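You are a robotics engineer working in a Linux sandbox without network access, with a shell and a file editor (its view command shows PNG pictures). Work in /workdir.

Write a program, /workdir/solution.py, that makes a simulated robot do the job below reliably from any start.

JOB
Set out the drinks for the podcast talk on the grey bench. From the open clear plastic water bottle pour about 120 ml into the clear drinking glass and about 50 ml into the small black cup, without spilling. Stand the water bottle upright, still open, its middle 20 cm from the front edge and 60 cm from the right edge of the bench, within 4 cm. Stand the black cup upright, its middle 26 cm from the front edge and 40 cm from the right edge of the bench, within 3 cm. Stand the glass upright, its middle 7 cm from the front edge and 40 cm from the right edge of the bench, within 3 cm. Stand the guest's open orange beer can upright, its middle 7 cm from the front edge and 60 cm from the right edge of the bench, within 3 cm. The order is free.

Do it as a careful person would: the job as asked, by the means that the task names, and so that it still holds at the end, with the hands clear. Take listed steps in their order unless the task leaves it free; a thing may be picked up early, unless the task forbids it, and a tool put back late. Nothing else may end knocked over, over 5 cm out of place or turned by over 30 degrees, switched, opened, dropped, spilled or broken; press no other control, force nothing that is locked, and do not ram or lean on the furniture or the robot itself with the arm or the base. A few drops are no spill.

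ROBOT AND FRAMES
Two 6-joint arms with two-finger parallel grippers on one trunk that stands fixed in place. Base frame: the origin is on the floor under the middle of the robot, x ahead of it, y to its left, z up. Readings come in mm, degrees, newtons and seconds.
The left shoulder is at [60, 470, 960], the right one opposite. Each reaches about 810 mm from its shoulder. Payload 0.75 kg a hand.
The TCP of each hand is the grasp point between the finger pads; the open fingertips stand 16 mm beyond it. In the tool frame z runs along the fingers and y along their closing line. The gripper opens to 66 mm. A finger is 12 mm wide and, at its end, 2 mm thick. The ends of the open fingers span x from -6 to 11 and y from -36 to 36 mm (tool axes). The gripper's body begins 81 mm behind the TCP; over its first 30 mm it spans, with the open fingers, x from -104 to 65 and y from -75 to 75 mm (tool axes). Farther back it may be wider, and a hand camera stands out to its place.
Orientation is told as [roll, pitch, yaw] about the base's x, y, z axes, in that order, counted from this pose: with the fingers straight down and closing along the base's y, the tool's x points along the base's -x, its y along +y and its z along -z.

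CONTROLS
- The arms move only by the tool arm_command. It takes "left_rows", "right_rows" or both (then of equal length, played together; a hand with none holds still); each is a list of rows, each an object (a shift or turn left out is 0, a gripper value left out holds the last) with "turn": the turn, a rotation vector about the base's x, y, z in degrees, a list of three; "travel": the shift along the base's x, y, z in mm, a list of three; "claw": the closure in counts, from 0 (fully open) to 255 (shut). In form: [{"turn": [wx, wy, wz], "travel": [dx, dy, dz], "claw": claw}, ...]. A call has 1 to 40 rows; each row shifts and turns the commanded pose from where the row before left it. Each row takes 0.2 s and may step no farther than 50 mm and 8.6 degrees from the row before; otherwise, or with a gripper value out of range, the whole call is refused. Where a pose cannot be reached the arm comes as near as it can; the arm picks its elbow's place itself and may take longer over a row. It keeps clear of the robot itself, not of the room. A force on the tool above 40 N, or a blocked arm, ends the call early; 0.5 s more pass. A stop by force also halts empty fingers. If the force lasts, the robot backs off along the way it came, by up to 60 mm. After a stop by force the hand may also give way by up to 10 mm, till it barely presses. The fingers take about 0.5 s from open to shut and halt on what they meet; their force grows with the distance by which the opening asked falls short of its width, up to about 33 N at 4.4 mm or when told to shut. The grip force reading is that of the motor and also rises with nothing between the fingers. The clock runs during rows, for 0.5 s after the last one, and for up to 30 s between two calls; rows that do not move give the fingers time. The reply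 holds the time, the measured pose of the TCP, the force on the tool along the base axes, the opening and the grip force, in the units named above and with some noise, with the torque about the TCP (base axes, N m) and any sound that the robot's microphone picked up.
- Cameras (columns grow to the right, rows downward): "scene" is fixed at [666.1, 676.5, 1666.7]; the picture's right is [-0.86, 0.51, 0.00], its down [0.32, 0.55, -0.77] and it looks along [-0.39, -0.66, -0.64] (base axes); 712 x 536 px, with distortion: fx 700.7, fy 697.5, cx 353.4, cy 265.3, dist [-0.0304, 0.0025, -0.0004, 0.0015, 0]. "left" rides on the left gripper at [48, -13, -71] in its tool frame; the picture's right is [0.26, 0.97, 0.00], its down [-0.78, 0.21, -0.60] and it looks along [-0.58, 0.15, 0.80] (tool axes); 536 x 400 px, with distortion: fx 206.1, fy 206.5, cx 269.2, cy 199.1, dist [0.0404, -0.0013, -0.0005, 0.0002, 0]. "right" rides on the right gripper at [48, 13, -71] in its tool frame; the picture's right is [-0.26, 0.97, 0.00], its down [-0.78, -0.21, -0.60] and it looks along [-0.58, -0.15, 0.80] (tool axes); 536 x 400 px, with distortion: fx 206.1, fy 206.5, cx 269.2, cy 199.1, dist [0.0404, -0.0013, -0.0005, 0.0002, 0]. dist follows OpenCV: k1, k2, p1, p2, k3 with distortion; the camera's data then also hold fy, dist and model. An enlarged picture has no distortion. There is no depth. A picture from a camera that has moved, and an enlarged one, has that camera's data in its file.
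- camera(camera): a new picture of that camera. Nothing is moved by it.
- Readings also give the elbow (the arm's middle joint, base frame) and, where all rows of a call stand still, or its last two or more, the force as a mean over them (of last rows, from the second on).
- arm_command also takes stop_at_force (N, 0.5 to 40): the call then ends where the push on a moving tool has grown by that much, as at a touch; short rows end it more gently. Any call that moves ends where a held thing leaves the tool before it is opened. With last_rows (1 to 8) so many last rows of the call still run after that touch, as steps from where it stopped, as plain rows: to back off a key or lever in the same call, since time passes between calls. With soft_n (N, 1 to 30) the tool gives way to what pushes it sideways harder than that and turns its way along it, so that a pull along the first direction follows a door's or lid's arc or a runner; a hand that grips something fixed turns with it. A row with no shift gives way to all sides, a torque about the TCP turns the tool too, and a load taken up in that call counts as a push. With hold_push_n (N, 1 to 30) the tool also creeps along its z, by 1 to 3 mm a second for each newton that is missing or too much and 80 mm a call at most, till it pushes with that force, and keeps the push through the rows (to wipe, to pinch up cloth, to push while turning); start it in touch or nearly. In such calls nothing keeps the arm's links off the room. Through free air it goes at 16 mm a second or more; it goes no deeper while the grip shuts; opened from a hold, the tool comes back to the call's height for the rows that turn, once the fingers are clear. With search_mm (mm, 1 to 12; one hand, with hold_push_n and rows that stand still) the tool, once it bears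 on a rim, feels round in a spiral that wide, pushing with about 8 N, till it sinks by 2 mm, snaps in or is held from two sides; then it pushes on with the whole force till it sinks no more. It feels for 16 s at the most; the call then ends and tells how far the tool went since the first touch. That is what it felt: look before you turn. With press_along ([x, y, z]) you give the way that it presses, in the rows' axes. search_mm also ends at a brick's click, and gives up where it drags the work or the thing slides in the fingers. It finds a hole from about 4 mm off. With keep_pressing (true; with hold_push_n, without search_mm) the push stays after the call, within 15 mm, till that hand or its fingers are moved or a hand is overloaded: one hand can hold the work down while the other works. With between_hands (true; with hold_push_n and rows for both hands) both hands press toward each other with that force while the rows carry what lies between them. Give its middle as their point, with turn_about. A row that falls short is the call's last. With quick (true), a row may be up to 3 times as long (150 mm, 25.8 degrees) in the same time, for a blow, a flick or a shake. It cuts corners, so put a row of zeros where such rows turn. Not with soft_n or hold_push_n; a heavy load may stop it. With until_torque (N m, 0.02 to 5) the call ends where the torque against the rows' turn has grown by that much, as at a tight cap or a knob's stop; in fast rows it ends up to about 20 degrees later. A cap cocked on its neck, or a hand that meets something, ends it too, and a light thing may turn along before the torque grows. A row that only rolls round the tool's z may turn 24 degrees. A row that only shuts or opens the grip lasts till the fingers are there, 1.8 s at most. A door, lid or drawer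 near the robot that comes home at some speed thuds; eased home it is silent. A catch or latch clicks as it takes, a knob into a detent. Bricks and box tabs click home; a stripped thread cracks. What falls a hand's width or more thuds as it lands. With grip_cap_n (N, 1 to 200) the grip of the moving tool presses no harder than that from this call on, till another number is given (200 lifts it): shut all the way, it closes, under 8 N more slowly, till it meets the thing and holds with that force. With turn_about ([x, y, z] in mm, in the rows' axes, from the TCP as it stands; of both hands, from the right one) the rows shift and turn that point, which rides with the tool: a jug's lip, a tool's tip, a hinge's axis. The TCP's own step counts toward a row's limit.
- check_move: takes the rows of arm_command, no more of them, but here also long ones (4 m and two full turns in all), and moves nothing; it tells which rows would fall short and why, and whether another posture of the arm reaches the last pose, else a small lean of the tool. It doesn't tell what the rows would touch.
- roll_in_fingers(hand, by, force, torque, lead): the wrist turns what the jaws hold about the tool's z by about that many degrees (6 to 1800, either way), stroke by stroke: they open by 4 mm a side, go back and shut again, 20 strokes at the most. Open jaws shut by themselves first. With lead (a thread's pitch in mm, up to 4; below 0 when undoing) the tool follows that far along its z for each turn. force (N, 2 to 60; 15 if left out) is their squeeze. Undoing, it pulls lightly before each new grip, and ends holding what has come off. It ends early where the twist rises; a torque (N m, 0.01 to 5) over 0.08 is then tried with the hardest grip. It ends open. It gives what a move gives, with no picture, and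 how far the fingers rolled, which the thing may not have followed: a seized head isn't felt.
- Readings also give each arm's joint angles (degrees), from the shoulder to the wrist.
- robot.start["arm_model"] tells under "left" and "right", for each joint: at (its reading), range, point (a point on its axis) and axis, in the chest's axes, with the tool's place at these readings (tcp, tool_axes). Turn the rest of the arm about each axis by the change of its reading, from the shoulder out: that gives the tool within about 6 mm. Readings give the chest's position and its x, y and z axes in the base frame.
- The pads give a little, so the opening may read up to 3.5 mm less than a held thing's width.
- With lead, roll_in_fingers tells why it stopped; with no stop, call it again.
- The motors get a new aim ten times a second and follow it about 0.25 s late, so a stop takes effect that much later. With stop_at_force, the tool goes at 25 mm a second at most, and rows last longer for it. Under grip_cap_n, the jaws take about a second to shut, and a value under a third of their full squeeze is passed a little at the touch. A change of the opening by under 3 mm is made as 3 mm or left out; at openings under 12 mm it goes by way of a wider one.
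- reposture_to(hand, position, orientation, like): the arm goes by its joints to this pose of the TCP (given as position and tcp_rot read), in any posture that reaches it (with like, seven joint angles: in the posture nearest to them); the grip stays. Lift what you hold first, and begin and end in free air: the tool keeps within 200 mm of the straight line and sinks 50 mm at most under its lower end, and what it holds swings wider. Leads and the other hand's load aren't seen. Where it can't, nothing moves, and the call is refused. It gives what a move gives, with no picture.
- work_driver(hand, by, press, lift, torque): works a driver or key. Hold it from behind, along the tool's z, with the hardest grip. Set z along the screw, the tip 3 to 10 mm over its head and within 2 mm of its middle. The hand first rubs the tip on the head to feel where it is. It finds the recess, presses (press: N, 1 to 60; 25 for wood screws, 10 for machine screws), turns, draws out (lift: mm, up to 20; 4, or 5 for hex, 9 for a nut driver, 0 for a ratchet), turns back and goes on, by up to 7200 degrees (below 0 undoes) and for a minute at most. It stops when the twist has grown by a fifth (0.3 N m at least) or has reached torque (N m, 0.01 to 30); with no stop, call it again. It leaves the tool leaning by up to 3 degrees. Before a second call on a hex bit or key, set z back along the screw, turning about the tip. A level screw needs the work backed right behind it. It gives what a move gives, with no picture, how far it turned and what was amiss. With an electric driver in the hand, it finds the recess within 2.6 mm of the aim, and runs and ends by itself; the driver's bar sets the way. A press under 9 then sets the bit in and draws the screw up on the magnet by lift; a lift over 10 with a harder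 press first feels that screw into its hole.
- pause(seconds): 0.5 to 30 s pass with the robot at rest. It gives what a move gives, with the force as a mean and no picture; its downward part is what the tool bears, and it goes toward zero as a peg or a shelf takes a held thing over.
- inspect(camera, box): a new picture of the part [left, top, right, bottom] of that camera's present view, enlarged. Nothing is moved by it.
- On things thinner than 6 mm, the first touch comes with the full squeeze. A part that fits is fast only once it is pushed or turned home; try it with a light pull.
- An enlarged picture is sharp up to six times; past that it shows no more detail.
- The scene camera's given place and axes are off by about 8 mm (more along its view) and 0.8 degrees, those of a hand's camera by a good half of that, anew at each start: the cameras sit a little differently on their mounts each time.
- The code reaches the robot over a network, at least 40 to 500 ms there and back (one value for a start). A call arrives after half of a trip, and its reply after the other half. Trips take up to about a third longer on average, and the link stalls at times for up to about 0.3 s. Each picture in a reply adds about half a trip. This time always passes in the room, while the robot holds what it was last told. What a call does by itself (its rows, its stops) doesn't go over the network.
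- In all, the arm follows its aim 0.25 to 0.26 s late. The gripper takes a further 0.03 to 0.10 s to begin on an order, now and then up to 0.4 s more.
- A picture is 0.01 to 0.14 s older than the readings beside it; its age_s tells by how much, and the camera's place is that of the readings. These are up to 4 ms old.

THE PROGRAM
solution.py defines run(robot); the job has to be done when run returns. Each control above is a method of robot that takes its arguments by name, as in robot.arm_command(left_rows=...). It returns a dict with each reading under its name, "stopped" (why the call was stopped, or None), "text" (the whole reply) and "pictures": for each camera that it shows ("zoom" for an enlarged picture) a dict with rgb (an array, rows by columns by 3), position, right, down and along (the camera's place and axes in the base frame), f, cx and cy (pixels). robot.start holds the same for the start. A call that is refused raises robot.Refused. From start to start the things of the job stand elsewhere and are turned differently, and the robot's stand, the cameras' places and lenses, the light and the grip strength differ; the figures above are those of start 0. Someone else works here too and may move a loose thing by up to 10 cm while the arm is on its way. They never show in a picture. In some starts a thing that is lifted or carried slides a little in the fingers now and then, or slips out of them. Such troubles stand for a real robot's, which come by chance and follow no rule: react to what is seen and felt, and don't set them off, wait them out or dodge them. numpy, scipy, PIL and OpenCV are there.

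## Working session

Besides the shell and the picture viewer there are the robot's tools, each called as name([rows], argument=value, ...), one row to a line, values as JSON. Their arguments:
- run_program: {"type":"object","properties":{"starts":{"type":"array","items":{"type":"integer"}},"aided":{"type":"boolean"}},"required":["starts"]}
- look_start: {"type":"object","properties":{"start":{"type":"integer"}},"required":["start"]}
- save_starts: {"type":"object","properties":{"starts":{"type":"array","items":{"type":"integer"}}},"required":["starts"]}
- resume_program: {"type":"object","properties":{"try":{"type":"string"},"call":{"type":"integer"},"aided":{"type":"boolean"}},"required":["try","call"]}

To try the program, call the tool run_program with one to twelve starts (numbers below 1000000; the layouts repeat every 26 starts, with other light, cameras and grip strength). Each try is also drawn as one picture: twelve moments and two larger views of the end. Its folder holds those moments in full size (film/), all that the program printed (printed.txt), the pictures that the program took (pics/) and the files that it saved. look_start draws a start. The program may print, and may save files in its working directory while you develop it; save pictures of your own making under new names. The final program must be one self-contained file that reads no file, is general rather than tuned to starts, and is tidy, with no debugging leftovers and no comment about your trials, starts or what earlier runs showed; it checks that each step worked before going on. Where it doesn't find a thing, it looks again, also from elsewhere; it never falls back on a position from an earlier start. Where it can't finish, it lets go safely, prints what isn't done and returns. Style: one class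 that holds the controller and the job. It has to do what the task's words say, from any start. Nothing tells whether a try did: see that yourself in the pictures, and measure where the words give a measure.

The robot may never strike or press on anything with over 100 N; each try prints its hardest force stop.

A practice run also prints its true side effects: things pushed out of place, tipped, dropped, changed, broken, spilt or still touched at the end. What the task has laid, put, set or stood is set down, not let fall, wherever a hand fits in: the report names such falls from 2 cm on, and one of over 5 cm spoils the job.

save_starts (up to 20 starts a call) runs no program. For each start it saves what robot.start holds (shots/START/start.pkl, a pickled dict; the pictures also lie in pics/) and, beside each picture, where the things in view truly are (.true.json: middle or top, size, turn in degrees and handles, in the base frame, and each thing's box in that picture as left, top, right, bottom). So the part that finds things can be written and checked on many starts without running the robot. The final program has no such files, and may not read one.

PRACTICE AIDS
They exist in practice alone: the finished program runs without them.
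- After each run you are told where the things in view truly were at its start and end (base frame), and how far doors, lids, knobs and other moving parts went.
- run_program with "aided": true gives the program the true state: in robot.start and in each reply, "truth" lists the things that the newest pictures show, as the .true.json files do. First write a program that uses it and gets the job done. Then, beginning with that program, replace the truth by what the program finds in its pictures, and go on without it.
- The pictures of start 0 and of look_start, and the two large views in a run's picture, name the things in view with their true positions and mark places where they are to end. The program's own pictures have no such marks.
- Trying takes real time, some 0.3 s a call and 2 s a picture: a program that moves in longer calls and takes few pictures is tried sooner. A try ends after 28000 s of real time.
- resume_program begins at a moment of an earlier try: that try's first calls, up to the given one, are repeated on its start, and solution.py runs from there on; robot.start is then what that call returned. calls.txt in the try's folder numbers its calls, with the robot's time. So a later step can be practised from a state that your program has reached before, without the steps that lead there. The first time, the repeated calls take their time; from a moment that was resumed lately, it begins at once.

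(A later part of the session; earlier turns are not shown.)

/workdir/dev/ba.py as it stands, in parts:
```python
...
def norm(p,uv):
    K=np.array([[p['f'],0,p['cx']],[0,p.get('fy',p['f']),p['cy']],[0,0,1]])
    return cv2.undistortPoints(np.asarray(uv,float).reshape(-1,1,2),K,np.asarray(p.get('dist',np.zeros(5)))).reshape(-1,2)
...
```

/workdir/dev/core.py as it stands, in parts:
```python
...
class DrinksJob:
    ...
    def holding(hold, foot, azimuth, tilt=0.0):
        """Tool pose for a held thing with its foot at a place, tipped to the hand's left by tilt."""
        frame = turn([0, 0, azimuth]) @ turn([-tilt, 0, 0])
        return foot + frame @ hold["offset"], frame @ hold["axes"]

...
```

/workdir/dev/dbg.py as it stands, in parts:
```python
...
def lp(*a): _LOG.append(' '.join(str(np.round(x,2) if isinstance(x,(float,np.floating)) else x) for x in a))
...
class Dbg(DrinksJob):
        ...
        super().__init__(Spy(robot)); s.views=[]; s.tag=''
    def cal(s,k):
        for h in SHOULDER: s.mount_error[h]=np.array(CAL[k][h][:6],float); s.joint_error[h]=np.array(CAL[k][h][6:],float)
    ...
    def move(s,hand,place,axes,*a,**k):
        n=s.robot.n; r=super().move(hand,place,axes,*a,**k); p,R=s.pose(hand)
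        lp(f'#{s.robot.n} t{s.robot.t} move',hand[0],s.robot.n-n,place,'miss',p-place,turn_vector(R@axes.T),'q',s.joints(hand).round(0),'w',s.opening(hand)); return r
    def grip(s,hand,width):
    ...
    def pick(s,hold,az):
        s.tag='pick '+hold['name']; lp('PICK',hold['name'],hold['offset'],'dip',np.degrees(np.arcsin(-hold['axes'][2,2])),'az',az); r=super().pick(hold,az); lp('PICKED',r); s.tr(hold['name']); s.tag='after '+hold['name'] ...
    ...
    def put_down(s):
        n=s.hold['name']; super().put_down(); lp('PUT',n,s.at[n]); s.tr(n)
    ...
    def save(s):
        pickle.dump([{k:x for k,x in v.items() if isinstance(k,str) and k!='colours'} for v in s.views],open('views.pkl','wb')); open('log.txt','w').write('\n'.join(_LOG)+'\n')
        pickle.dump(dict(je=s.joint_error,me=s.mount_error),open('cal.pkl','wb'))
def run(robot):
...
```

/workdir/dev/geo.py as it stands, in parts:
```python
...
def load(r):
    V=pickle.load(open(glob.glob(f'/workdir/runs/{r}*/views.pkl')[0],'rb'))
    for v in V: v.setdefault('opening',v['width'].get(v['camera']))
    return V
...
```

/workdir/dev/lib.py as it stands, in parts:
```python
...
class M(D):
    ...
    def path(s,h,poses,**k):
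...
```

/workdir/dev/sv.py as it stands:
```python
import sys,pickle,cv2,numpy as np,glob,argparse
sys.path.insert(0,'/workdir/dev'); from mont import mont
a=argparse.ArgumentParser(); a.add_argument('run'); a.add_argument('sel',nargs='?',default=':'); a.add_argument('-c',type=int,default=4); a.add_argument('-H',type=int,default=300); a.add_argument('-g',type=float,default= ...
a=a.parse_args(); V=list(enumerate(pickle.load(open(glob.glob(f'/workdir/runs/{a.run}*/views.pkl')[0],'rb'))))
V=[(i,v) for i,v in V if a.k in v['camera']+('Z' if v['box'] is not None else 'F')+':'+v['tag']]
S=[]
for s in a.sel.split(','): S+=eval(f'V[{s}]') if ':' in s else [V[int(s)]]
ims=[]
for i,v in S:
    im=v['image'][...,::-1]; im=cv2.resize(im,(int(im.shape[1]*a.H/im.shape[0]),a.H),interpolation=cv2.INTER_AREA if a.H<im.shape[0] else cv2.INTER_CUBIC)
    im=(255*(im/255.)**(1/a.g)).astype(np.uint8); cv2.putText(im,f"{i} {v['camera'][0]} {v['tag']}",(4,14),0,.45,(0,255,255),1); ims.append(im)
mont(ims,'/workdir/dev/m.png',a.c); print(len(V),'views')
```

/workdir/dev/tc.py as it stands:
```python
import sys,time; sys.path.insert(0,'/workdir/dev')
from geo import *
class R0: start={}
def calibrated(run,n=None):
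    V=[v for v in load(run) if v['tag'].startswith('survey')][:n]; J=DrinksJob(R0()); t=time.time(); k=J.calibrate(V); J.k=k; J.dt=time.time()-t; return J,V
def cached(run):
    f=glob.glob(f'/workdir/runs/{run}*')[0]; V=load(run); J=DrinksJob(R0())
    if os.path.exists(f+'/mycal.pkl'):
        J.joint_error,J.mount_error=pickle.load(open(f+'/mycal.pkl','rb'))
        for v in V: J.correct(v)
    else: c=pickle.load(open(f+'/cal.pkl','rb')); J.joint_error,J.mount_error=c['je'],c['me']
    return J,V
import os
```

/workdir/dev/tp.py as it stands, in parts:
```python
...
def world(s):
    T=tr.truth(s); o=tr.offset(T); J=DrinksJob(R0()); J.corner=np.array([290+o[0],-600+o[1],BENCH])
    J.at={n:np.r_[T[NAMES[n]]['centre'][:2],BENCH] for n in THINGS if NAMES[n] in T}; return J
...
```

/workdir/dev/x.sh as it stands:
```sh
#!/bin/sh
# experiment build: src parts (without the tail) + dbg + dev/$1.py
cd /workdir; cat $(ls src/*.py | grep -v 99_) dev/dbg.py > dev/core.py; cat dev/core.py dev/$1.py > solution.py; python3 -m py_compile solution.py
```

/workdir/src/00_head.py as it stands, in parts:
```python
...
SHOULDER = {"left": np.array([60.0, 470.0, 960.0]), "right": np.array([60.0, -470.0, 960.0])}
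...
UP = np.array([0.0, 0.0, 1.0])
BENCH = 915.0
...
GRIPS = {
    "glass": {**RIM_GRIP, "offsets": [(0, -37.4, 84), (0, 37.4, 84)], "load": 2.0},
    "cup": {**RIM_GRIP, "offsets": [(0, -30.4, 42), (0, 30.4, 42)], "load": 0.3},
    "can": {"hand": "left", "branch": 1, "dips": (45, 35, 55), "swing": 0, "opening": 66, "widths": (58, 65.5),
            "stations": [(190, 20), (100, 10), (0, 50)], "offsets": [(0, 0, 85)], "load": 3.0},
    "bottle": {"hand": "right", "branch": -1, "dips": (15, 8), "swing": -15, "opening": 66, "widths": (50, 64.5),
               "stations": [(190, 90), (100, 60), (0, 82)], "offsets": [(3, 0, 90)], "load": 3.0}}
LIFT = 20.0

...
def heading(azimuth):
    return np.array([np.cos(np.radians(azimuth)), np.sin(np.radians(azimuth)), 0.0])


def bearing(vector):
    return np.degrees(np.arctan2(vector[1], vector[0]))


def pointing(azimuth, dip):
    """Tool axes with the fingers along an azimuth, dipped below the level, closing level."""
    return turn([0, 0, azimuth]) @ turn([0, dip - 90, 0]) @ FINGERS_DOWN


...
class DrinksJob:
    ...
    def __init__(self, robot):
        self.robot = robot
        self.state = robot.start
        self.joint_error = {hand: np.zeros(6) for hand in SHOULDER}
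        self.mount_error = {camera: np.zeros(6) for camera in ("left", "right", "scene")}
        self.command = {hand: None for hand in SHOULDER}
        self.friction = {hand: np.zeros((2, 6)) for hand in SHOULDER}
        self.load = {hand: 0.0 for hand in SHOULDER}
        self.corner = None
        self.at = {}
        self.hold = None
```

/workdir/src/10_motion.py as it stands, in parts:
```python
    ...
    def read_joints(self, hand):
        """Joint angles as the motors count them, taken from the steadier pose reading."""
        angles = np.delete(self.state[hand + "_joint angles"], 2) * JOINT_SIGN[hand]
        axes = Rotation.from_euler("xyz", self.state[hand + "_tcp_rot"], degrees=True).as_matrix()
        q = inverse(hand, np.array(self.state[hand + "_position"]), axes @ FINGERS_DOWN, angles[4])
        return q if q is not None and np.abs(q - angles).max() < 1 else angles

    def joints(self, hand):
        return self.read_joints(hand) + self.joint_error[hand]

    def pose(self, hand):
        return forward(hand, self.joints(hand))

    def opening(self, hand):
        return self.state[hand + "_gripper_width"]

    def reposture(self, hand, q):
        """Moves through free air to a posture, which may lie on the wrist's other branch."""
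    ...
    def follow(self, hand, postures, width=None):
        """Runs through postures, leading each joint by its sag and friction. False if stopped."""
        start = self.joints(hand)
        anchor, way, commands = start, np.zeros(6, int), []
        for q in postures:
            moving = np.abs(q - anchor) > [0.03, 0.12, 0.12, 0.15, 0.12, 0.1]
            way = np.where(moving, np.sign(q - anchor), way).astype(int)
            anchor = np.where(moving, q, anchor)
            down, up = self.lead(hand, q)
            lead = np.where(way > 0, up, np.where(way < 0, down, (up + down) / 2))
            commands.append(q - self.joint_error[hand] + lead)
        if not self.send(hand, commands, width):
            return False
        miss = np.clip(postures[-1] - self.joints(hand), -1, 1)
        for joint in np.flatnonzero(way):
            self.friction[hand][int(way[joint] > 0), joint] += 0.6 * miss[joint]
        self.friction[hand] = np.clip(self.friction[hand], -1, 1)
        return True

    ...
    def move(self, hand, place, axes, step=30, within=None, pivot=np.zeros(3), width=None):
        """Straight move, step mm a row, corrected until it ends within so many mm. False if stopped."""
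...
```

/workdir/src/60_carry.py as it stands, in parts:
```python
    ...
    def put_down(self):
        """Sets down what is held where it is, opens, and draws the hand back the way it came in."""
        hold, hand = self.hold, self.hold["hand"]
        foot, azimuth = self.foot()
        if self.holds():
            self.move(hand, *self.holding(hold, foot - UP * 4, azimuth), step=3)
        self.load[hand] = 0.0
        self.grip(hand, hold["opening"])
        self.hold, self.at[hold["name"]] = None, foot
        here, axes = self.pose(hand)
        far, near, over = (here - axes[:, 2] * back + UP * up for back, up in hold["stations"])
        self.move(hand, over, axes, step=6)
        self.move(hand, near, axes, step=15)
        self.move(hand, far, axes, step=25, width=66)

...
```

run_program(starts=[30,41], aided=true)

```text
start 30: the program ran to its end; ended at 235 s after 143 calls; force stops 1, the hardest at 40 N; side effects: none; picture: runs/021_start30/film.png
truly, at the start (base frame, mm): water bottle middle [622.0, 48.0, 1021.0], turned -151.0 degrees; glass middle [569.0, -159.0, 961.0], turned 9.0 degrees; mixing cup middle [402.0, -166.0, 940.0], turned 85.0 degrees; open beer can middle [408.0, 256.0, 972.0], turned 44.0 degrees; face towel middle [521.0, -426.0, 918.0], its own corners [[366.0, -267.0, 918.0], [363.0, -570.0, 921.0], [667.0, -578.0, 918.0], [669.0, -276.0, 918.0]], 100% lying open; green spray bottle trigger middle [678.0, 524.0, 1105.0], turned to -0.0 degrees (shut 0.0, open 20.0); green spray bottle middle [647.0, 513.0, 1032.0], turned -160.0 degrees; hair dryer middle [667.0, 318.0, 942.0], turned -90.0 degrees
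truly, at the end (base frame, mm): water bottle middle [622.0, 48.0, 1021.0], turned -151.0 degrees; glass middle [374.0, -194.0, 961.0], turned 14.0 degrees; mixing cup middle [553.0, -206.0, 940.0], turned 71.0 degrees; open beer can middle [408.0, 256.0, 972.0], turned 44.0 degrees; lid middle [550.0, 130.0, 921.0], turned -90.0 degrees; face towel middle [521.0, -426.0, 918.0], its own corners [[366.0, -267.0, 918.0], [363.0, -570.0, 921.0], [667.0, -578.0, 918.0], [669.0, -276.0, 918.0]], 100% lying open
truly, parts that move: green spray bottle trigger turns from 0 (shut) to 20 (open) degrees: -0 at the start, -0 to -0 on the way, -0 at the end; towel warmer door turns from 0 (shut) to 88 (open) degrees: -0 at the start, -0 to -0 on the way, -0 at the end; stock cabinet top drawer slides from 0 (shut) to 430 (open) mm: 0 at the start, 0 to 0 on the way, 0 at the end; UV steriliser power key slides from 0 (shut) to 2 (open) mm: -0 at the start, -0 to -0 on the way, -0 at the end; UV steriliser door turns from 0 (shut) to 88 (open) degrees: -0 at the start, -0 to -0 on the way, -0 at the end; towel warmer power key slides from 0 (shut) to 2 (open) mm: -0 at the start, -0 to -0 on the way, -0 at the end; hair dryer switch slides from 0 (shut) to 12 (open) mm: 0 at the start, 0 to 0 on the way, 0 at the end; stock cabinet second drawer slides from 0 (shut) to 430 (open) mm: 0 at the start, 0 to 0 on the way, 0 at the end
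t recent call last):
  File "solution.py", line 936, in run
    try: body(d)
         ~~~~^^^
  File "solution.py", line 942, in body
    d.arrange(['cup','glass']); d.arrange(['bottle']); d.arrange(['can'])
                                ~~~~~~~~~^^^^^^^^^^^^
  File "solution.py", line 875, in arrange
    self.carry(*self.next_move(self.misplaced(names)))
                ~~~~~~~~~~~~~~^^^^^^^^^^^^^^^^^^^^^^^
  File "solution.py", line 789, in next_move
    raise RuntimeError(f"there is no clear way to move the {' or the '.join(names)}")
RuntimeError: there is no clear way to move the bottle

start 41: the program ran to its end; ended at 503 s after 286 calls; force stops 0; side effects: none; picture: runs/021_start41/film.png
truly, at the start (base frame, mm): water bottle middle [556.0, -214.0, 1021.0], turned 42.0 degrees; glass middle [568.0, -346.0, 961.0], turned 156.0 degrees; mixing cup middle [386.0, -278.0, 940.0], turned -175.0 degrees; open beer can middle [472.0, 94.0, 972.0], turned 133.0 degrees; foam windscreen middle [650.0, 645.0, 1126.0], turned -90.0 degrees; green spray bottle trigger middle [678.0, 374.0, 1105.0], turned to -0.0 degrees (shut 0.0, open 20.0); green spray bottle middle [648.0, 363.0, 1032.0], turned -160.0 degrees; desk microphone middle [650.0, 645.0, 1022.0], turned -90.0 degrees; cutting comb middle [665.0, 500.0, 917.0], turned 0.0 degrees
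truly, at the end (base frame, mm): water bottle middle [497.0, -148.0, 1021.0], turned 51.0 degrees; glass middle [369.0, -356.0, 961.0], turned -167.0 degrees; mixing cup middle [555.0, -347.0, 940.0], turned 171.0 degrees; open beer can middle [362.0, -154.0, 972.0], turned 112.0 degrees
truly, parts that move: green spray bottle trigger turns from 0 (shut) to 20 (open) degrees: -0 at the start, -0 to -0 on the way, -0 at the end; towel warmer door turns from 0 (shut) to 88 (open) degrees: -0 at the start, -0 to -0 on the way, -0 at the end; stock cabinet top drawer slides from 0 (shut) to 430 (open) mm: 0 at the start, 0 to 0 on the way, 0 at the end; UV steriliser door turns from 0 (shut) to 88 (open) degrees: -0 at the start, -0 to -0 on the way, -0 at the end; UV steriliser power key slides from 0 (shut) to 2 (open) mm: -0 at the start, -0 to -0 on the way, -0 at the end; hair dryer switch slides from 0 (shut) to 12 (open) mm: 0 at the start, 0 to 0 on the way, 0 at the end; towel warmer power key slides from 0 (shut) to 2 (open) mm: -0 at the start, -0 to -0 on the way, -0 at the end; stock cabinet second drawer slides from 0 (shut) to 430 (open) mm: 0 at the start, 0 to 0 on the way, 0 at the end
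solution.py:90: RuntimeWarning: invalid value encountered in divide
  return vector / np.linalg.norm(vector, axis=-1, keepdims=True)
{'cup': array([3., 3.]), 'glass': array([ 8., -6.]), 'bottle': array([6., 3.]), 'can': array([-1., -3.])}
```

```bash
cd /workdir; wc -l src/*; grep -v repost runs/021_start30/log.txt | cut -c1-190 | head -150
```

```text
  171 src/00_head.py
  105 src/10_motion.py
   80 src/20_cam.py
  113 src/30_calib.py
  159 src/40_find.py
  161 src/50_plan.py
   87 src/60_carry.py
  876 total
calib 1061 {'left': array([ 0.5, -0.2,  0. , -0.1,  0.8,  3.3]), 'right': array([ 0.7,  0.1, -0.3, -1.7, -1.5, -1.3])} {'left': array([-0.1,  3.1,  3.5, -0.1,  0. , -0.3]), 'right': array([ 
bench [ 295. -601.  915.] [ 290. -600.]
   search can v17 n18 r400 [409.4 258.2] 0.57 err [1.4 2.2]
   search cup v17 n18 r400 [ 407.2 -166.6] 1.02 err [ 5.2 -0.6]
   search bottle v17 n18 r400 [628.6  47.4] 0.42 err [ 6.6 -0.6]
   search glass v17 n18 r400 [ 575.4 -159.6] 0.48 err [ 6.4 -0.6]
   search can v20 n3 r8 [410.4 257.4] 0.79 err [2.4 1.4]
   search cup v20 n3 r8 [ 408.2 -167.2] 0.83 err [ 6.2 -1.2]
   search cup v20 n3 r130 [ 408.2 -167.2] 0.83 err [ 6.2 -1.2]
   search bottle v20 n3 r8 [627.4  48.2] 0.48 err [5.4 0.2]
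   search glass v20 n3 r8 [ 575.8 -159.8] 0.51 err [ 6.8 -0.8]
PICK glass [  0.  -37.4  84. ] dip 50.0 az 31.02
   search can v23 n3 r8 [410.4 257.4] 0.81 err [2.4 1.4]
   search cup v23 n3 r8 [ 406.6 -166.8] 0.77 err [ 4.6 -0.8]
   search cup v23 n3 r130 [ 406.6 -166.8] 0.77 err [ 4.6 -0.8]
   search bottle v23 n3 r8 [627.6  48. ] 0.54 err [ 5.6 -0. ]
   search glass v23 n3 r8 [ 575.2 -158.8] 0.54 err [6.2 0.2]
#48 t92.1 move r 1 [ 553.8 -216.7 1071.5] miss [ 0.6 -0.7 -2. ] [-0.1  0.3 -0. ] q [26. 14. 79.  4. 48. -7.] w 66.1
   search glass v24 n1 r24 [ 577.2 -158.6] 0.52 err [8.2 0.4]
#53 t98.1 move r 4 [ 596.5 -190.7 1031. ] miss [-0.5  0.4 -1.1] [-0.1  0.2 -0. ] q [27. 24. 70.  4. 45. -6.] w 30.0
#54 t100.5 move r 1 [ 596.5 -190.7  999. ] miss [ 0.1 -1.1  0.5] [ 0.1 -0.3 -0. ] q [26. 25. 76.  5. 39. -7.] w 30.0
#55 grip r 0 -> 6.1 33.1 [ 596.5 -191.6  999.1]
#56 t104.1 move r 1 [ 596.5 -190.7 1019.5] miss [-0.3 -0.7 -0.9] [-0.3 -0.1 -0. ] q [27. 24. 73.  4. 43. -6.] w 4.9
PICKED True
   truth glass [574.0, -161.0, 979.0] tilt 6 yaw 7.0 [929.0, 1028.0]
#58 t107.0 move r 1 [ 645.1 -142.6 1019.5] miss [-0.6  0.5 -1.6] [-0.   0.3  0. ] q [29. 42. 43.  3. 56. -5.] w 4.6
TRANSPORTED True [ 625. -111.  915.]
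   truth glass [621.0, -112.0, 978.0] tilt 5 yaw 9.0 [928.0, 1027.0]
#59 t109.6 move r 1 [ 644.  -142.1  995.5] miss [0.4 0.1 8.5] [ 0.6 -0.5  0.1] q [28. 41. 48.  4. 51. -5.] w 4.6
#60 grip r 30 -> 29.6 0.0 [ 644.1 -142.6 1004.7]
#61 t113.4 move r 1 [ 644.1 -142.6 1036.7] miss [-1.2  0.8 -0.8] [-0.1  0.3  0.3] q [28. 41. 41.  4. 57. -5.] w 29.6
#62 t115.3 move r 1 [ 602.8 -169.3 1076.4] miss [-0.3 -0.9 -4.1] [ 0.3  0.5 -0.1] q [28. 27. 58.  4. 54. -6.] w 29.6
#63 t117.4 move r 1 [ 539.5 -210.1 1168.3] miss [-0.2  3.4  2.5] [ 0.3 -0.   0.1] q [27. 13. 60.  4. 65. -5.] w 65.7
PUT glass [ 623.9 -110.6  915. ]
   truth glass [624.0, -111.0, 961.0] tilt 0 yaw 8.0 [915.0, 1007.0]
   search can v27 n3 r8 [410.4 257.4] 0.78 err [2.4 1.4]
   search cup v27 n3 r8 [ 408.2 -167.2] 0.82 err [ 6.2 -1.2]
   search cup v27 n3 r130 [ 408.2 -167.2] 0.82 err [ 6.2 -1.2]
   search bottle v27 n3 r8 [629.4  47.4] 0.49 err [ 7.4 -0.6]
   search glass v27 n3 r8 [ 631.3 -111.8] 0.45 err [ 7.3 -0.8]
   search glass v27 n3 r130 [ 631.3 -111.8] 0.45 err [ 7.3 -0.8]
PICK cup [  0.  -30.4  42. ] dip 60.0 az 41.01
   search can v30 n3 r8 [410.4 257.4] 0.79 err [2.4 1.4]
   search cup v30 n3 r8 [ 408.  -166.8] 0.80 err [ 6.  -0.8]
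   search cup v30 n3 r130 [ 408.  -166.8] 0.80 err [ 6.  -0.8]
   search bottle v30 n3 r8 [627.   48.6] 0.46 err [5.  0.6]
   search glass v30 n3 r8 [ 631.7 -112. ] 0.42 err [ 7.7 -1. ]
   search glass v30 n3 r130 [ 631.7 -112. ] 0.42 err [ 7.7 -1. ]
#74 t130.8 move r 1 [ 399.9 -214.7 1037. ] miss [1.9 0.8 1.7] [-0.1 -0.2  0.1] q [ 36.  -5. 105.   3.  50.  -7.] w 65.7
   search cup v31 n1 r24 [ 409.4 -165.2] 0.77 err [7.4 0.8]
#77 t134.5 move r 2 [ 429.3 -188.1  989. ] miss [-0.1  0.3 -0.3] [ 0.1  0.4 -0.3] q [ 36.   4. 104.   4.  42.  -6.] w 29.6
#78 t136.9 move r 1 [ 429.3 -188.1  957. ] miss [ 0.1 -0.1  1. ] [ 0.1  0.1 -0.1] q [ 36.   6. 108.   4.  36.  -7.] w 29.6
#79 grip r 0 -> 5.3 33.4 [ 429.6 -188.4  957.6]
#80 t140.6 move r 1 [ 429.3 -188.1  978. ] miss [ 0.4 -0.5  1.1] [ 0.  -0.3 -0.2] q [ 36.   4. 106.   3.  40.  -6.] w 5.3
PICKED True
   truth cup [404.0, -168.0, 962.0] tilt 1 yaw 86.0 [936.0, 988.0]
#82 t144.2 move r 1 [ 569.5 -227.7  978. ] miss [ 2.6 -0.7 -0.9] [-0.2 -0.4 -0.4] q [25. 23. 79.  2. 48. -4.] w 4.9
TRANSPORTED True [ 555. -201.  915.]
   truth cup [551.0, -205.0, 960.0] tilt 1 yaw 73.0 [934.0, 986.0]
#83 t146.7 move r 1 [ 572.4 -228.5  954. ] miss [ 2.3 -1.5  3.6] [ 0.4 -0.5 -0.1] q [24. 24. 81.  3. 44. -5.] w 4.9
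#84 grip r 30 -> 30.0 0.0 [ 573.1 -230.9  952. ]
#85 t150.7 move r 1 [ 573.1 -230.9  984. ] miss [-0.2  0.1 -1.3] [0.1 0.  0. ] q [24. 23. 78.  3. 49. -5.] w 30.0
#86 t152.6 move r 1 [ 540.  -248.7 1032. ] miss [-0.7 -1.3 -1.1] [ 0.   0.2 -0.1] q [24. 14. 82.  3. 54. -5.] w 30.0
#87 t154.5 move r 1 [ 489.3 -275.9 1136.5] miss [-0.3 -1.4 -0.2] [ 0.1 -0.3 -0.1] q [23.  3. 77.  3. 70. -5.] w 66.1
PUT cup [ 558.1 -201.7  915. ]
   truth cup [553.0, -206.0, 940.0] tilt 0 yaw 71.0 [915.0, 965.0]
   search can v34 n3 r8 [410.2 257.4] 0.80 err [2.2 1.4]
   search bottle v34 n3 r8 [627.6  48. ] 0.49 err [ 5.6 -0. ]
   search glass v34 n3 r8 [ 630.3 -111.6] 0.44 err [ 6.3 -0.6]
   search glass v34 n3 r130 [ 630.3 -111.6] 0.44 err [ 6.3 -0.6]
   search cup v34 n3 r8 [ 559.9 -206.7] 1.07 err [ 6.9 -0.7]
PICK glass [  0.  -37.4  84. ] dip 50.0 az 32.15
   search can v37 n3 r8 [410.  257.4] 0.81 err [2.  1.4]
   search bottle v37 n3 r8 [627.6  48. ] 0.55 err [ 5.6 -0. ]
   search glass v37 n3 r8 [ 630.9 -111.2] 0.51 err [ 6.9 -0.2]
   search cup v37 n3 r8 [ 559.1 -206.3] 1.04 err [ 6.1 -0.3]
#98 t167.4 move r 1 [ 609.4 -168.9 1071.5] miss [0.  1.2 2.4] [ 0.   0.  -0.1] q [28. 30. 53.  3. 57. -5.] w 66.1
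   search glass v38 n1 r24 [ 631.3 -110. ] 0.59 err [7.3 1. ]
#105 t175.7 move r 6 [ 651.2 -141.6 1031. ] miss [ 0.   0.2 -4.6] [0.2 0.2 0.1] q [28. 44. 37.  3. 59. -4.] w 30.0
#106 t177.8 move r 1 [ 651.2 -141.6  999. ] miss [ 1.6  0.6 -0.1] [ 0.1  0.1 -0. ] q [28. 44. 43.  3. 53. -5.] w 30.0
#107 grip r 0 -> 6.1 33.2 [ 651.8 -140.2  999.4]
#108 t181.3 move r 1 [ 651.2 -141.6 1018.9] miss [1.9 0.6 1.6] [-0.3 -0.5 -0. ] q [28. 44. 38.  2. 57. -4.] w 5.7
PICKED True
   truth glass [628.0, -113.0, 980.0] tilt 4 yaw 6.0 [930.0, 1030.0]
STOPPED 109 stopped in row 4 (right hand): the force on the tool passed its limit at 40 N (the readings are from after the stop); the commanded pose is now the measured one
TRANSPORTED False [ 365. -201.  915.]
   truth glass [610.0, -110.0, 966.0] tilt 3 yaw 8.0 [917.0, 1015.0]
#110 t184.6 move r 1 [ 634.6 -138.   994.9] miss [ 5.5  0.  16.9] [ 0.5 -1.9 -0.2] q [29. 39. 50.  3. 49. -6.] w 5.7
#111 grip r 30 -> 29.6 0.0 [ 639.6 -138.5 1021.6]
#112 t188.5 move r 1 [ 639.6 -138.5 1053.6] miss [ 2.4  1.  16.6] [ 1.  -1.5  0.1] q [29. 39. 41.  3. 55. -5.] w 29.6
#113 t190.3 move r 1 [ 596.3 -166.3 1091.2] miss [ 3.2  0.7 14.5] [ 1.2 -1.7 -0. ] q [28. 25. 58.  4. 52. -6.] w 29.6
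#114 t192.2 move r 1 [ 530.  -208.9 1179.9] miss [ 0.4  1.  10.1] [ 0.8 -1.4  0. ] q [28. 10. 63.  4. 62. -6.] w 65.7
PUT glass [ 613.9 -106.8  915. ]
   truth glass [619.0, -109.0, 961.0] tilt 0 yaw 9.0 [915.0, 1007.0]
   search can v41 n3 r8 [410.4 257.2] 0.79 err [2.4 1.2]
   search bottle v41 n3 r8 [629.4  47. ] 0.49 err [ 7.4 -1. ]
   search cup v41 n3 r8 [ 560.1 -207.1] 1.05 err [ 7.1 -1.1]
   search glass v41 n3 r8 [ 626.5 -109.8] 0.42 err [ 7.5 -0.8]
   search glass v41 n3 r130 [ 626.5 -109.8] 0.42 err [ 7.5 -0.8]
PICK glass [  0.  -37.4  84. ] dip 50.0 az 32.45
   search can v44 n3 r8 [410.2 257.4] 0.80 err [2.2 1.4]
   search bottle v44 n3 r8 [627.2  48.4] 0.55 err [5.2 0.4]
   search cup v44 n3 r8 [ 559.1 -206.3] 1.02 err [ 6.1 -0.3]
   search glass v44 n3 r8 [ 625.7 -108.6] 0.49 err [6.7 0.4]
#125 t205.3 move r 1 [ 605.9 -167.2 1071.5] miss [-3.6  0.3 -1.2] [-0.4  0.8  0. ] q [28. 29. 55.  3. 57. -5.] w 65.7
   search glass v45 n1 r24 [ 625.9 -107.6] 0.62 err [6.9 1.4]
#128 t209.0 move r 2 [ 646.  -139.1 1031. ] miss [ 0.3  0.5 -1.6] [-0.2  0.3  0.1] q [29. 44. 37.  3. 59. -4.] w 29.6
#129 t211.4 move r 1 [ 646.  -139.1  999. ] miss [-1.4  0.  -4.6] [-0.2  0.6  0. ] q [29. 42. 47.  3. 52. -5.] w 29.6
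#130 grip r 0 -> 7.2 33.4 [ 643.9 -138.6  995.1]
#131 t214.8 move r 1 [ 646.  -139.1 1014.4] miss [-0.   0.  -1.2] [-0.2 -0.3 -0. ] q [29. 42. 43.  3. 54. -4.] w 4.6
PICKED True
   truth glass [625.0, -108.0, 977.0] tilt 11 yaw 8.0 [923.0, 1031.0]
#133 t219.8 move r 1 [ 389.7 -229.  1014.4] miss [-0.1  1.2  2.4] [ 0.1 -0.6  0.1] q [ 34. -12. 121.   9.  31. -14.] w 4.6
TRANSPORTED True [ 365. -201.  915.]
   truth glass [364.0, -199.0, 981.0] tilt 11 yaw 17.0 [927.0, 1035.0]
#134 t222.6 move r 1 [ 390.5 -227.7  990.4] miss [ 1.1 -1.4 10.7] [ 1.2 -1.3 -0.3] q [ 33. -11. 124.  12.  26. -16.] w 4.6
#135 grip r 30 -> 29.6 0.0 [ 391.5 -229.2  995. ]
#136 t226.4 move r 1 [ 391.5 -229.2 1027. ] miss [0.  0.2 1.6] [ 0.2 -0.1 -0.1] q [ 33. -13. 120.  10.  33. -14.] w 29.6
#137 t228.5 move r 1 [ 354.6 -261.7 1066.6] miss [-2.6 -0.  -3.3] [-0.3  0.2  0. ] q [ 32. -24. 122.   9.  42. -13.] w 29.6
#138 t230.5 move r 1 [ 298.  -311.6 1158.4] miss [-1.3 -1.  -1.2] [-0.3 -0.2 -0. ] q [ 27. -38. 113.  10.  64. -15.] w 65.7
PUT glass [ 365.7 -199.7  915. ]
   truth glass [374.0, -194.0, 961.0] tilt 0 yaw 14.0 [915.0, 1007.0]
   search can v48 n3 r8 [410.2 257.4] 0.78 err [2.2 1.4]
   search bottle v48 n3 r8 [629.2  47.4] 0.49 err [ 7.2 -0.6]
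   search cup v48 n3 r8 [ 559.9 -206.9] 1.06 err [ 6.9 -0.9]
   search glass v48 n3 r8 [ 379.7 -194.5] 0.57 err [ 5.7 -0.5]
Traceback (most recent call last):
  File "solution.py", line 936, in run
    try: body(d)
         ~~~~^^^
  File "solution.py", line 942, in body
    d.arrange(['cup','glass']); d.arrange(['bottle']); d.arrange(['can'])
                                ~~~~~~~~~^^^^^^^^^^^^
  File "solution.py", line 875, in arrange
    self.carry(*self.next_move(self.misplaced(names)))
                ~~~~~~~~~~~~~~^^^^^^^^^^^^^^^^^^^^^^^
  File "solution.py", line 789, in next_move
    raise RuntimeError(f"there is no clear way to move the {' or the '.join(names)}")
RuntimeError: there is no clear way to move the bottle
```

```bash
cd /workdir; grep -v -e repost -e search runs/021_start41/log.txt | grep -v "move" | cut -c1-170 | head -70; cat > dev/e15.py <<'E'
def body(d):
    c=pickle.load(open('/workdir/runs/021_start30/cal.pkl','rb')); d.joint_error,d.mount_error=c['je'],c['me']; h='right'
    d.reposture(h,d.joints(h)-[0,5,0,0,0,0]); d.load[h]=2; p,R=d.pose(h); p=np.array([651,-141.6,1050]); u=heading(29)
    for k,step in [(0,5),(-30,5),(-60,10),(0,10),(-100,20),(0,20),(12,5),(22,5),(0,20),(-100,20)]:
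        d.move(h,p+u*k,R,step=step); lp('F',d.state['right_wrist_force'])
E
sh dev/x.sh e15
```

```text
calib 979 {'left': array([-0.8,  0.3, -0.2,  1.7, -0.5, -2.4]), 'right': array([ 0.8, -0.2,  0.3, -3. ,  1.9,  0. ])} {'left': array([ 2.1,  4.6, -5.9,  0. ,  0. , -0. ])
bench [ 286. -753.  915.] [ 289. -750.]
calib 3587 {'left': array([-0.6,  0.6, -0.5,  1.7, -0.4, -2.2]), 'right': array([ 0.7,  0.1,  0.2, -3. ,  1.9, -0.2])} {'left': array([ 2.5,  4.3, -6.7,  0. ,  0. , -0.2]
bench [ 291. -752.  915.] [ 289. -750.]
calib 2506 {'left': array([-0.9,  0.5, -0.4,  1.7, -0.5, -2.4]), 'right': array([ 1. ,  0.1, -0. , -3.1,  1.8, -0.1])} {'left': array([ 1.8,  3.9, -6.9, -0. ,  0.1, -0.1]
bench [ 289. -752.  915.] [ 289. -750.]
PICK glass [ 0.  37.4 84. ] dip 60.0 az 23.57
PICKED False
   truth glass [478.0, -334.0, 961.0] tilt 0 yaw 154.0 [915.0, 1007.0]
PICK glass [ 0.  37.4 84. ] dip 40.0 az 7.98
#139 grip r 0 -> 8.4 33.2 [ 469.2 -299.5 1000.9]
PICKED True
   truth glass [486.0, -329.0, 980.0] tilt 11 yaw 160.0 [924.0, 1036.0]
TRANSPORTED True [ 619. -127.  915.]
   truth glass [632.0, -123.0, 980.0] tilt 11 yaw 153.0 [924.0, 1035.0]
#144 grip r 30 -> 29.8 0.0 [ 618.   -87.9 1009.9]
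PUT glass [ 619.4 -127.4  915. ]
   truth glass [641.0, -116.0, 961.0] tilt 0 yaw 160.0 [915.0, 1007.0]
PICK cup [ 0.  30.4 42. ] dip 60.0 az 30.42
#165 grip r 0 -> 4.6 32.7 [ 367.4 -252.3  958.5]
PICKED True
   truth cup [384.0, -278.0, 961.0] tilt 1 yaw -174.0 [935.0, 987.0]
TRANSPORTED True [ 549. -352.  915.]
   truth cup [553.0, -347.0, 959.0] tilt 1 yaw 169.0 [933.0, 985.0]
#170 grip r 30 -> 29.6 0.0 [ 544.6 -324.1  953.9]
PUT cup [ 549.6 -351.5  915. ]
   truth cup [555.0, -347.0, 940.0] tilt 0 yaw 171.0 [915.0, 965.0]
PICK glass [ 0.  37.4 84. ] dip 40.0 az 11.43
#193 grip r 0 -> 7.3 32.9 [ 627.2  -82.4 1002.7]
PICKED True
   truth glass [646.0, -112.0, 973.0] tilt 8 yaw 163.0 [920.0, 1027.0]
TRANSPORTED True [ 359. -352.  915.]
   truth glass [368.0, -345.0, 978.0] tilt 9 yaw -177.0 [923.0, 1032.0]
#198 grip r 30 -> 29.6 0.1 [ 341.7 -322.2 1006. ]
PUT glass [ 358.4 -352.5  915. ]
   truth glass [376.0, -339.0, 961.0] tilt 0 yaw -174.0 [915.0, 1007.0]
PICK glass [  0.  -37.4  84. ] dip 60.0 az 22.55
#219 grip r 0 -> 5.7 33.5 [ 381.6 -374.4  995. ]
PICKED True
   truth glass [373.0, -343.0, 980.0] tilt 2 yaw -165.0 [932.0, 1028.0]
TRANSPORTED True [ 359. -352.  915.]
   truth glass [365.0, -353.0, 982.0] tilt 3 yaw -167.0 [933.0, 1031.0]
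#224 grip r 30 -> 29.6 0.0 [ 375.9 -389.6  993.4]
PUT glass [ 361.1 -352.5  915. ]
   truth glass [369.0, -356.0, 961.0] tilt 0 yaw -167.0 [915.0, 1007.0]
PICK bottle [ 3.  0. 90.] dip 15.0 az 12.28
#245 grip r 0 -> 58.2 32.3 [ 550.  -214.5 1002.1]
PICKED True
   truth bottle [558.0, -213.0, 1043.0] tilt 1 yaw 42.0 [936.0, 1150.0]
TRANSPORTED True [ 489. -152.  915.]
   truth bottle [497.0, -150.0, 1041.0] tilt 1 yaw 51.0 [934.0, 1148.0]
#250 grip r 66 -> 65.9 0.0 [ 491.1 -148.9 1001.9]
PUT bottle [ 488.2 -150.8  915. ]
   truth bottle [497.0, -148.0, 1021.0] tilt 0 yaw 51.0 [915.0, 1128.0]
PICK can [ 0.  0. 85.] dip 45.0 az -42.51
#273 grip l 0 -> 62.8 33.3 [473.8  90.9 997.5]
PICKED True
   truth can [474.0, 93.0, 1000.0] tilt 1 yaw 133.0 [941.0, 1058.0]
TRANSPORTED True [ 359. -152.  915.]
   truth can [360.0, -151.0, 990.0] tilt 1 yaw 112.0 [932.0, 1048.0]
#278 grip l 66 -> 65.9 0.0 [ 361.3 -156.1  997.7]
PUT can [ 359.2 -152.8  915. ]
   truth can [362.0, -154.0, 972.0] tilt 0 yaw 112.0 [915.0, 1030.0]
```

resume_program(try="021_start30", call=108, aided=true)

```text
start 30: the program ran to its end; ended at 191 s after 7 calls; force stops 3, the hardest at 40 N; side effects: glass is still touched; picture: runs/022_start30/film.png
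truly, at the start (base frame, mm): water bottle middle [622.0, 48.0, 1021.0], turned -151.0 degrees; glass middle [569.0, -159.0, 961.0], turned 9.0 degrees; mixing cup middle [402.0, -166.0, 940.0], turned 85.0 degrees; open beer can middle [408.0, 256.0, 972.0], turned 44.0 degrees; face towel middle [521.0, -426.0, 918.0], its own corners [[366.0, -267.0, 918.0], [363.0, -570.0, 921.0], [667.0, -578.0, 918.0], [669.0, -276.0, 918.0]], 100% lying open; green spray bottle trigger middle [678.0, 524.0, 1105.0], turned to -0.0 degrees (shut 0.0, open 20.0); green spray bottle middle [647.0, 513.0, 1032.0], turned -160.0 degrees; hair dryer middle [667.0, 318.0, 942.0], turned -90.0 degrees
truly, at the end (base frame, mm): water bottle middle [622.0, 48.0, 1021.0], turned -151.0 degrees; glass middle [626.0, -114.0, 1015.0], turned 6.0 degrees; mixing cup middle [553.0, -206.0, 940.0], turned 71.0 degrees; open beer can middle [408.0, 256.0, 972.0], turned 44.0 degrees; UV steriliser power key middle [748.0, -105.0, 943.0], slid to -0.0 (shut 0.0, open 2.0); UV steriliser door middle [741.0, 15.0, 1046.0], turned to -0.0 degrees (shut 0.0, open 88.0); towel warmer door middle [742.0, -395.0, 1062.0], turned to -0.0 degrees (shut 0.0, open 88.0); UV steriliser middle [860.0, 15.0, 1015.0], turned -90.0 degrees; lid middle [550.0, 130.0, 921.0], turned -90.0 degrees; face towel middle [521.0, -426.0, 918.0], its own corners [[366.0, -267.0, 918.0], [363.0, -570.0, 921.0], [667.0, -578.0, 918.0], [669.0, -276.0, 918.0]], 100% lying open; towel warmer middle [860.0, -395.0, 1035.0], turned -90.0 degrees; stock cabinet top drawer middle [541.0, -295.0, 765.0], slid to 0.0 (shut 0.0, open 430.0); UV steriliser cord middle [1008.0, -163.0, 947.0]; UV steriliser plug middle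 [1038.0, -185.0, 1045.0], turned -90.0 degrees; hair dryer switch middle [662.0, 278.0, 968.0], slid to 0.0 (shut 0.0, open 12.0)
truly, parts that move: green spray bottle trigger turns from 0 (shut) to 20 (open) degrees: -0 at the start, -0 to -0 on the way, -0 at the end; towel warmer door turns from 0 (shut) to 88 (open) degrees: -0 at the start, -0 to -0 on the way, -0 at the end; stock cabinet top drawer slides from 0 (shut) to 430 (open) mm: 0 at the start, 0 to 0 on the way, 0 at the end; UV steriliser power key slides from 0 (shut) to 2 (open) mm: -0 at the start, -0 to -0 on the way, -0 at the end; UV steriliser door turns from 0 (shut) to 88 (open) degrees: -0 at the start, -0 to -0 on the way, -0 at the end; towel warmer power key slides from 0 (shut) to 2 (open) mm: -0 at the start, -0 to -0 on the way, -0 at the end; hair dryer switch slides from 0 (shut) to 12 (open) mm: 0 at the start, 0 to 0 on the way, 0 at the end; stock cabinet second drawer slides from 0 (shut) to 430 (open) mm: 0 at the start, 0 to 0 on the way, 0 at the end
Traceback (most recent call last):
  File "solution.py", line 936, in run
    try: body(d)
         ~~~~^^^
  File "solution.py", line 944, in body
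    d.move(h,p+u*k,R,step=step); lp('F',d.state['right_wrist_force'])
    ~~~~~~^^^^^^^^^^^^^^^^^^^^^
  File "solution.py", line 908, in move
    n=s.robot.n; r=super().move(hand,place,axes,*a,**k); p,R=s.pose(hand)
                   ~~~~~~~~~~~~^^^^^^^^^^^^^^^^^^^^^^^^
  File "solution.py", line 266, in move
    raise RuntimeError(f"the {hand} arm can't reach {np.round(place)}")
RuntimeError: the right arm can't reach [ 661. -136. 1050.]
```

```bash
cd /workdir; head -20 runs/022_start30/log.txt | cut -c1-200; grep search runs/021_start41/log.txt | head -24 | cut -c1-120; python3 dev/sv.py 021_start41 0:18 -c 6 -H 220
```

```text
#1 t182.5 repost r [28. 39. 38.  2. 57. -4.] miss [-0.   3.8 -0.  -0.1  0.2 -0.2]
#2 t184.2 move r 1 [ 651.  -141.6 1050. ] miss [ 1.5  0.3 -2.9] [-0.2  0.1  0.1] q [28. 45. 32.  2. 62. -5.] w 5.7
F [-30.6, -16.5, -13.6]
STOPPED 3 stopped in row 3 (right hand): the force on the tool passed its limit at 40 N (the readings are from after the stop); the commanded pose is now the measured one
#3 t185.7 move r 1 [ 624.8 -156.1 1050. ] miss [ 22.2  12.4 -11.3] [-0.8  0.9  0.4] q [28. 43. 37.  2. 60. -5.] w 5.7
F [-29.8, -15.1, -12.4]
STOPPED 4 stopped in row 3 (right hand): the force on the tool passed its limit at 40 N (the readings are from after the stop); the commanded pose is now the measured one
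#4 t187.1 move r 1 [ 598.5 -170.7 1050. ] miss [ 43.2  24.6 -15.2] [-1.   0.7  0.3] q [29. 40. 43.  2. 57. -5.] w 5.7
F [-27.9, -14.6, -12.8]
#5 t188.4 move r 1 [ 651.  -141.6 1050. ] miss [ 1.9  0.3 12.9] [ 1.2 -1.5 -0.2] q [28. 44. 32.  2. 61. -4.] w 5.7
F [-30.6, -14.6, -14.3]
STOPPED 6 stopped in row 3 (right hand): the force on the tool passed its limit at 40 N (the readings are from after the stop); the commanded pose is now the measured one
#6 t189.8 move r 1 [ 563.5 -190.1 1050. ] miss [83.  44.  -2.3] [ 0.7 -1.2  0.2] q [28. 40. 42.  3. 55. -5.] w 5.7
F [-27.2, -14.2, -11.7]
#7 t191.1 move r 1 [ 651.  -141.6 1050. ] miss [-0.3 -0.4  6.2] [ 0.1 -0.5  0.1] q [28. 44. 32.  2. 62. -5.] w 5.7
F [-30.6, -16.5, -14.1]
Traceback (most recent call last):
  File "solution.py", line 936, in run
    try: body(d)
         ~~~~^^^
106 views
```

View /workdir/dev/m.png

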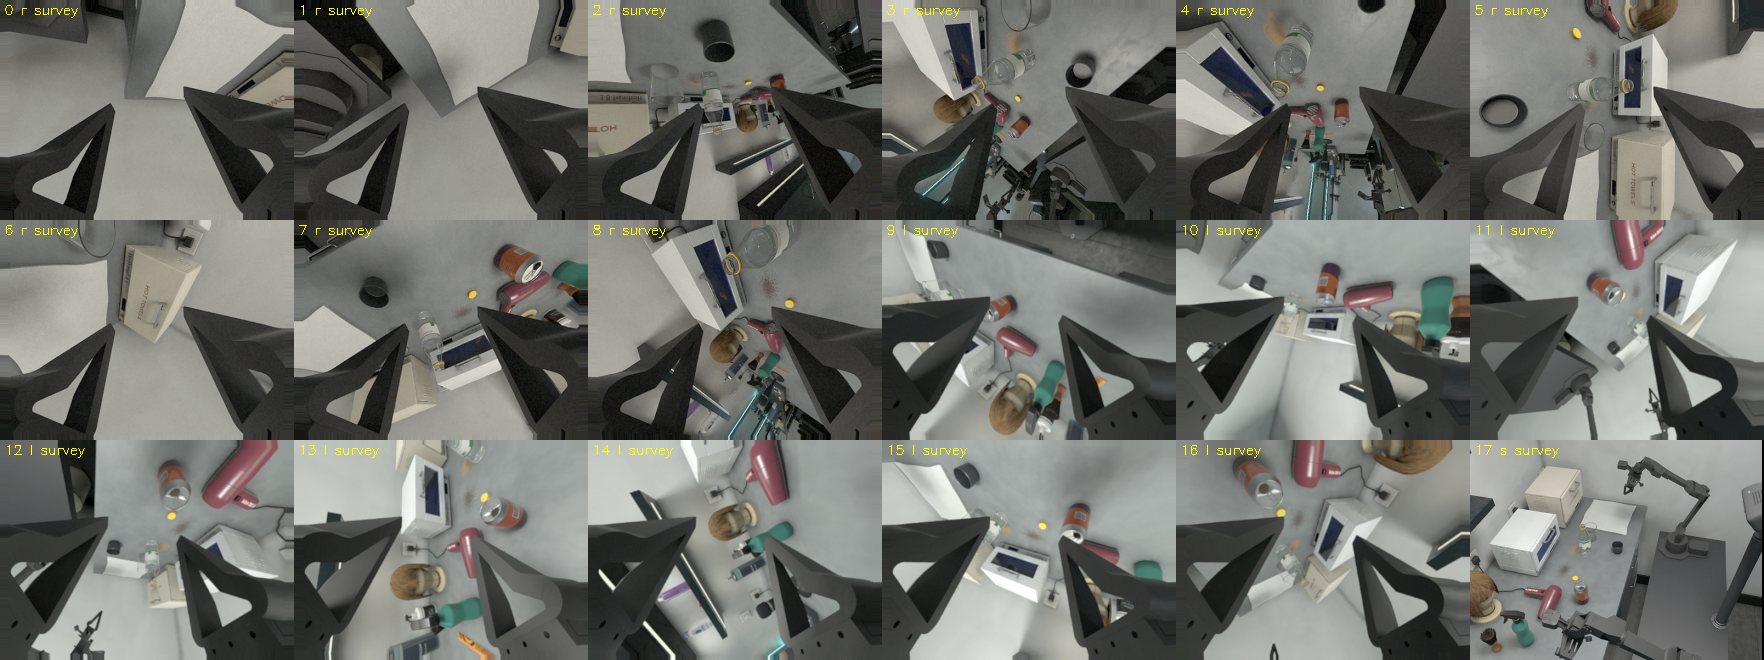

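```bash
cd /workdir
cat > dev/t.py <<'E'
import sys; sys.path.insert(0,'/workdir/dev')
from tp import *
L=[]
for s in range(26):
    J=world(s); b=J.at['bottle']; L.append((round(np.hypot(*(b-SHOULDER['right'])[:2])),round(np.hypot(*(b-SHOULDER['left'])[:2])),s))
print(sorted(L))
E
python3 dev/t.py
cat > dev/e15.py <<'E'
def body(d):
    h='right'
    for dip,z,br in((15,1035,-1),(50,1080,1)):
        az=10; u=heading(az); R=pointing(az-15,dip); S=SHOULDER[h]*[1,1,0]; P=lambda r:S+heading(50)*r+UP*(z+230)
        R=pointing(35,dip-25); 
        def at(q3):
            q=np.array([20,0,q3,0,0,0.]); q[1]=(90-dip*0.5-10)-q3*.5-11-10; q[3:]=[0,-25,0]; return q
    d.reposture(h,np.array([0,10,75,0,40,0.]))
    for q3 in (65,55,47,40,33,26,33,40,47,55,65,75):
        q=np.array([0,47-q3/2,q3,0,40,0.]); a=d.joints(h); r=d.follow(h,[a+(q-a)*k for k in (.25,.5,.75,1)]); F=np.array(d.state['right_wrist_force']); lp(q3,r,d.joints(h),F,np.linalg.norm(F),d.pose(h)[0])
E
sh dev/x.sh e15
```

```text
[(558, 845, 15), (568, 721, 2), (574, 676, 16), (586, 662, 11), (601, 661, 21), (608, 637, 20), (619, 692, 14), (620, 698, 12), (621, 706, 13), (624, 720, 22), (632, 765, 6), (635, 690, 5), (643, 708, 1), (645, 820, 9), (647, 729, 18), (649, 685, 17), (658, 765, 3), (683, 752, 8), (689, 659, 23), (689, 672, 10), (691, 723, 25), (694, 806, 7), (704, 828, 19), (732, 660, 0), (733, 663, 24), (764, 703, 4)]
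```

```bash
cd /workdir; python3 - <<'E'
s=open('src/10_motion.py').read()
s=s.replace('''        for joint in np.flatnonzero(way):
''','''        for joint in np.flatnonzero(way * (not self.touching)):
''')
open('src/10_motion.py','w').write(s)
s=open('src/00_head.py').read()
s=s.replace('''        self.corner = None
''','''        self.touching = False
        self.corner = None
''').replace('LIFT = 20.0','LIFT = 27.0').replace('[(190, 90), (100, 60), (0, 82)]','[(190, 90), (100, 55), (0, 72)]').replace('"dips": (15, 8)','"dips": (15, 8, 3)')
open('src/00_head.py','w').write(s)
s=open('src/60_carry.py').read()
s=s.replace('''            self.move(hand, *self.holding(hold, foot - UP * 4, azimuth), step=3)
''','''            self.move(hand, *self.holding(hold, foot + UP * 12, azimuth), step=4)
            self.touching = True
            self.move(hand, *self.holding(hold, foot - UP * 3, azimuth), step=3)
            self.touching = False
''')
open('src/60_carry.py','w').write(s)
s=open('dev/dbg.py').read()
s=s.replace("'w',s.opening(hand)); return r","'w',s.opening(hand),'F%d'%np.linalg.norm(s.state[hand+'_wrist_force'])); return r")
s=s.replace("    def cal(s,k):","""    def restore(s,run):
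        c=pickle.load(open(f'/workdir/runs/{run}/cal.pkl','rb')); s.joint_error,s.mount_error=c['je'],c['me']; s.corner=c.get('corner'); s.at=c.get('at',{})
        s.robot.start=dict(s.robot.start,pictures={c:s.robot.camera(camera=c)['pictures'][c] for c in('left','right','scene')})
        for h in SHOULDER: s.command[h]=s.read_joints(h)
    def cal(s,k):""")
s=s.replace("dict(je=s.joint_error,me=s.mount_error)","dict(je=s.joint_error,me=s.mount_error,corner=s.corner,at=s.at)")
open('dev/dbg.py','w').write(s)
E
cat > dev/e15.py <<'E'
def body(d):
    d.restore('021_start30'); d.corner=np.array([295,-601,BENCH]); h='right'
    d.at={'can':[410,257],'bottle':[629,47],'cup':[560,-207],'glass':[380,-194]}; d.at={k:np.r_[v,BENCH] for k,v in d.at.items()}
    for k in SHOULDER: d.reposture(k,d.joints(k))
    hold={**GRIPS['bottle'],'name':'bottle','offset':np.array([3,0,90.]),'axes':pointing(0,3)}; b=d.at['bottle']; az=bearing(b-SHOULDER[h])-15; u=heading(az+15)
    lp(d.pick(hold,az))
    for k in (-10,-20,-35,-50,-70,-100,-70,-50,-30,0,-100):
        d.move(h,*d.holding(d.hold,b+u*k+UP*LIFT,az),step=10)
    d.put_down()
E
sh dev/x.sh e15
```

```text
(no output)
```

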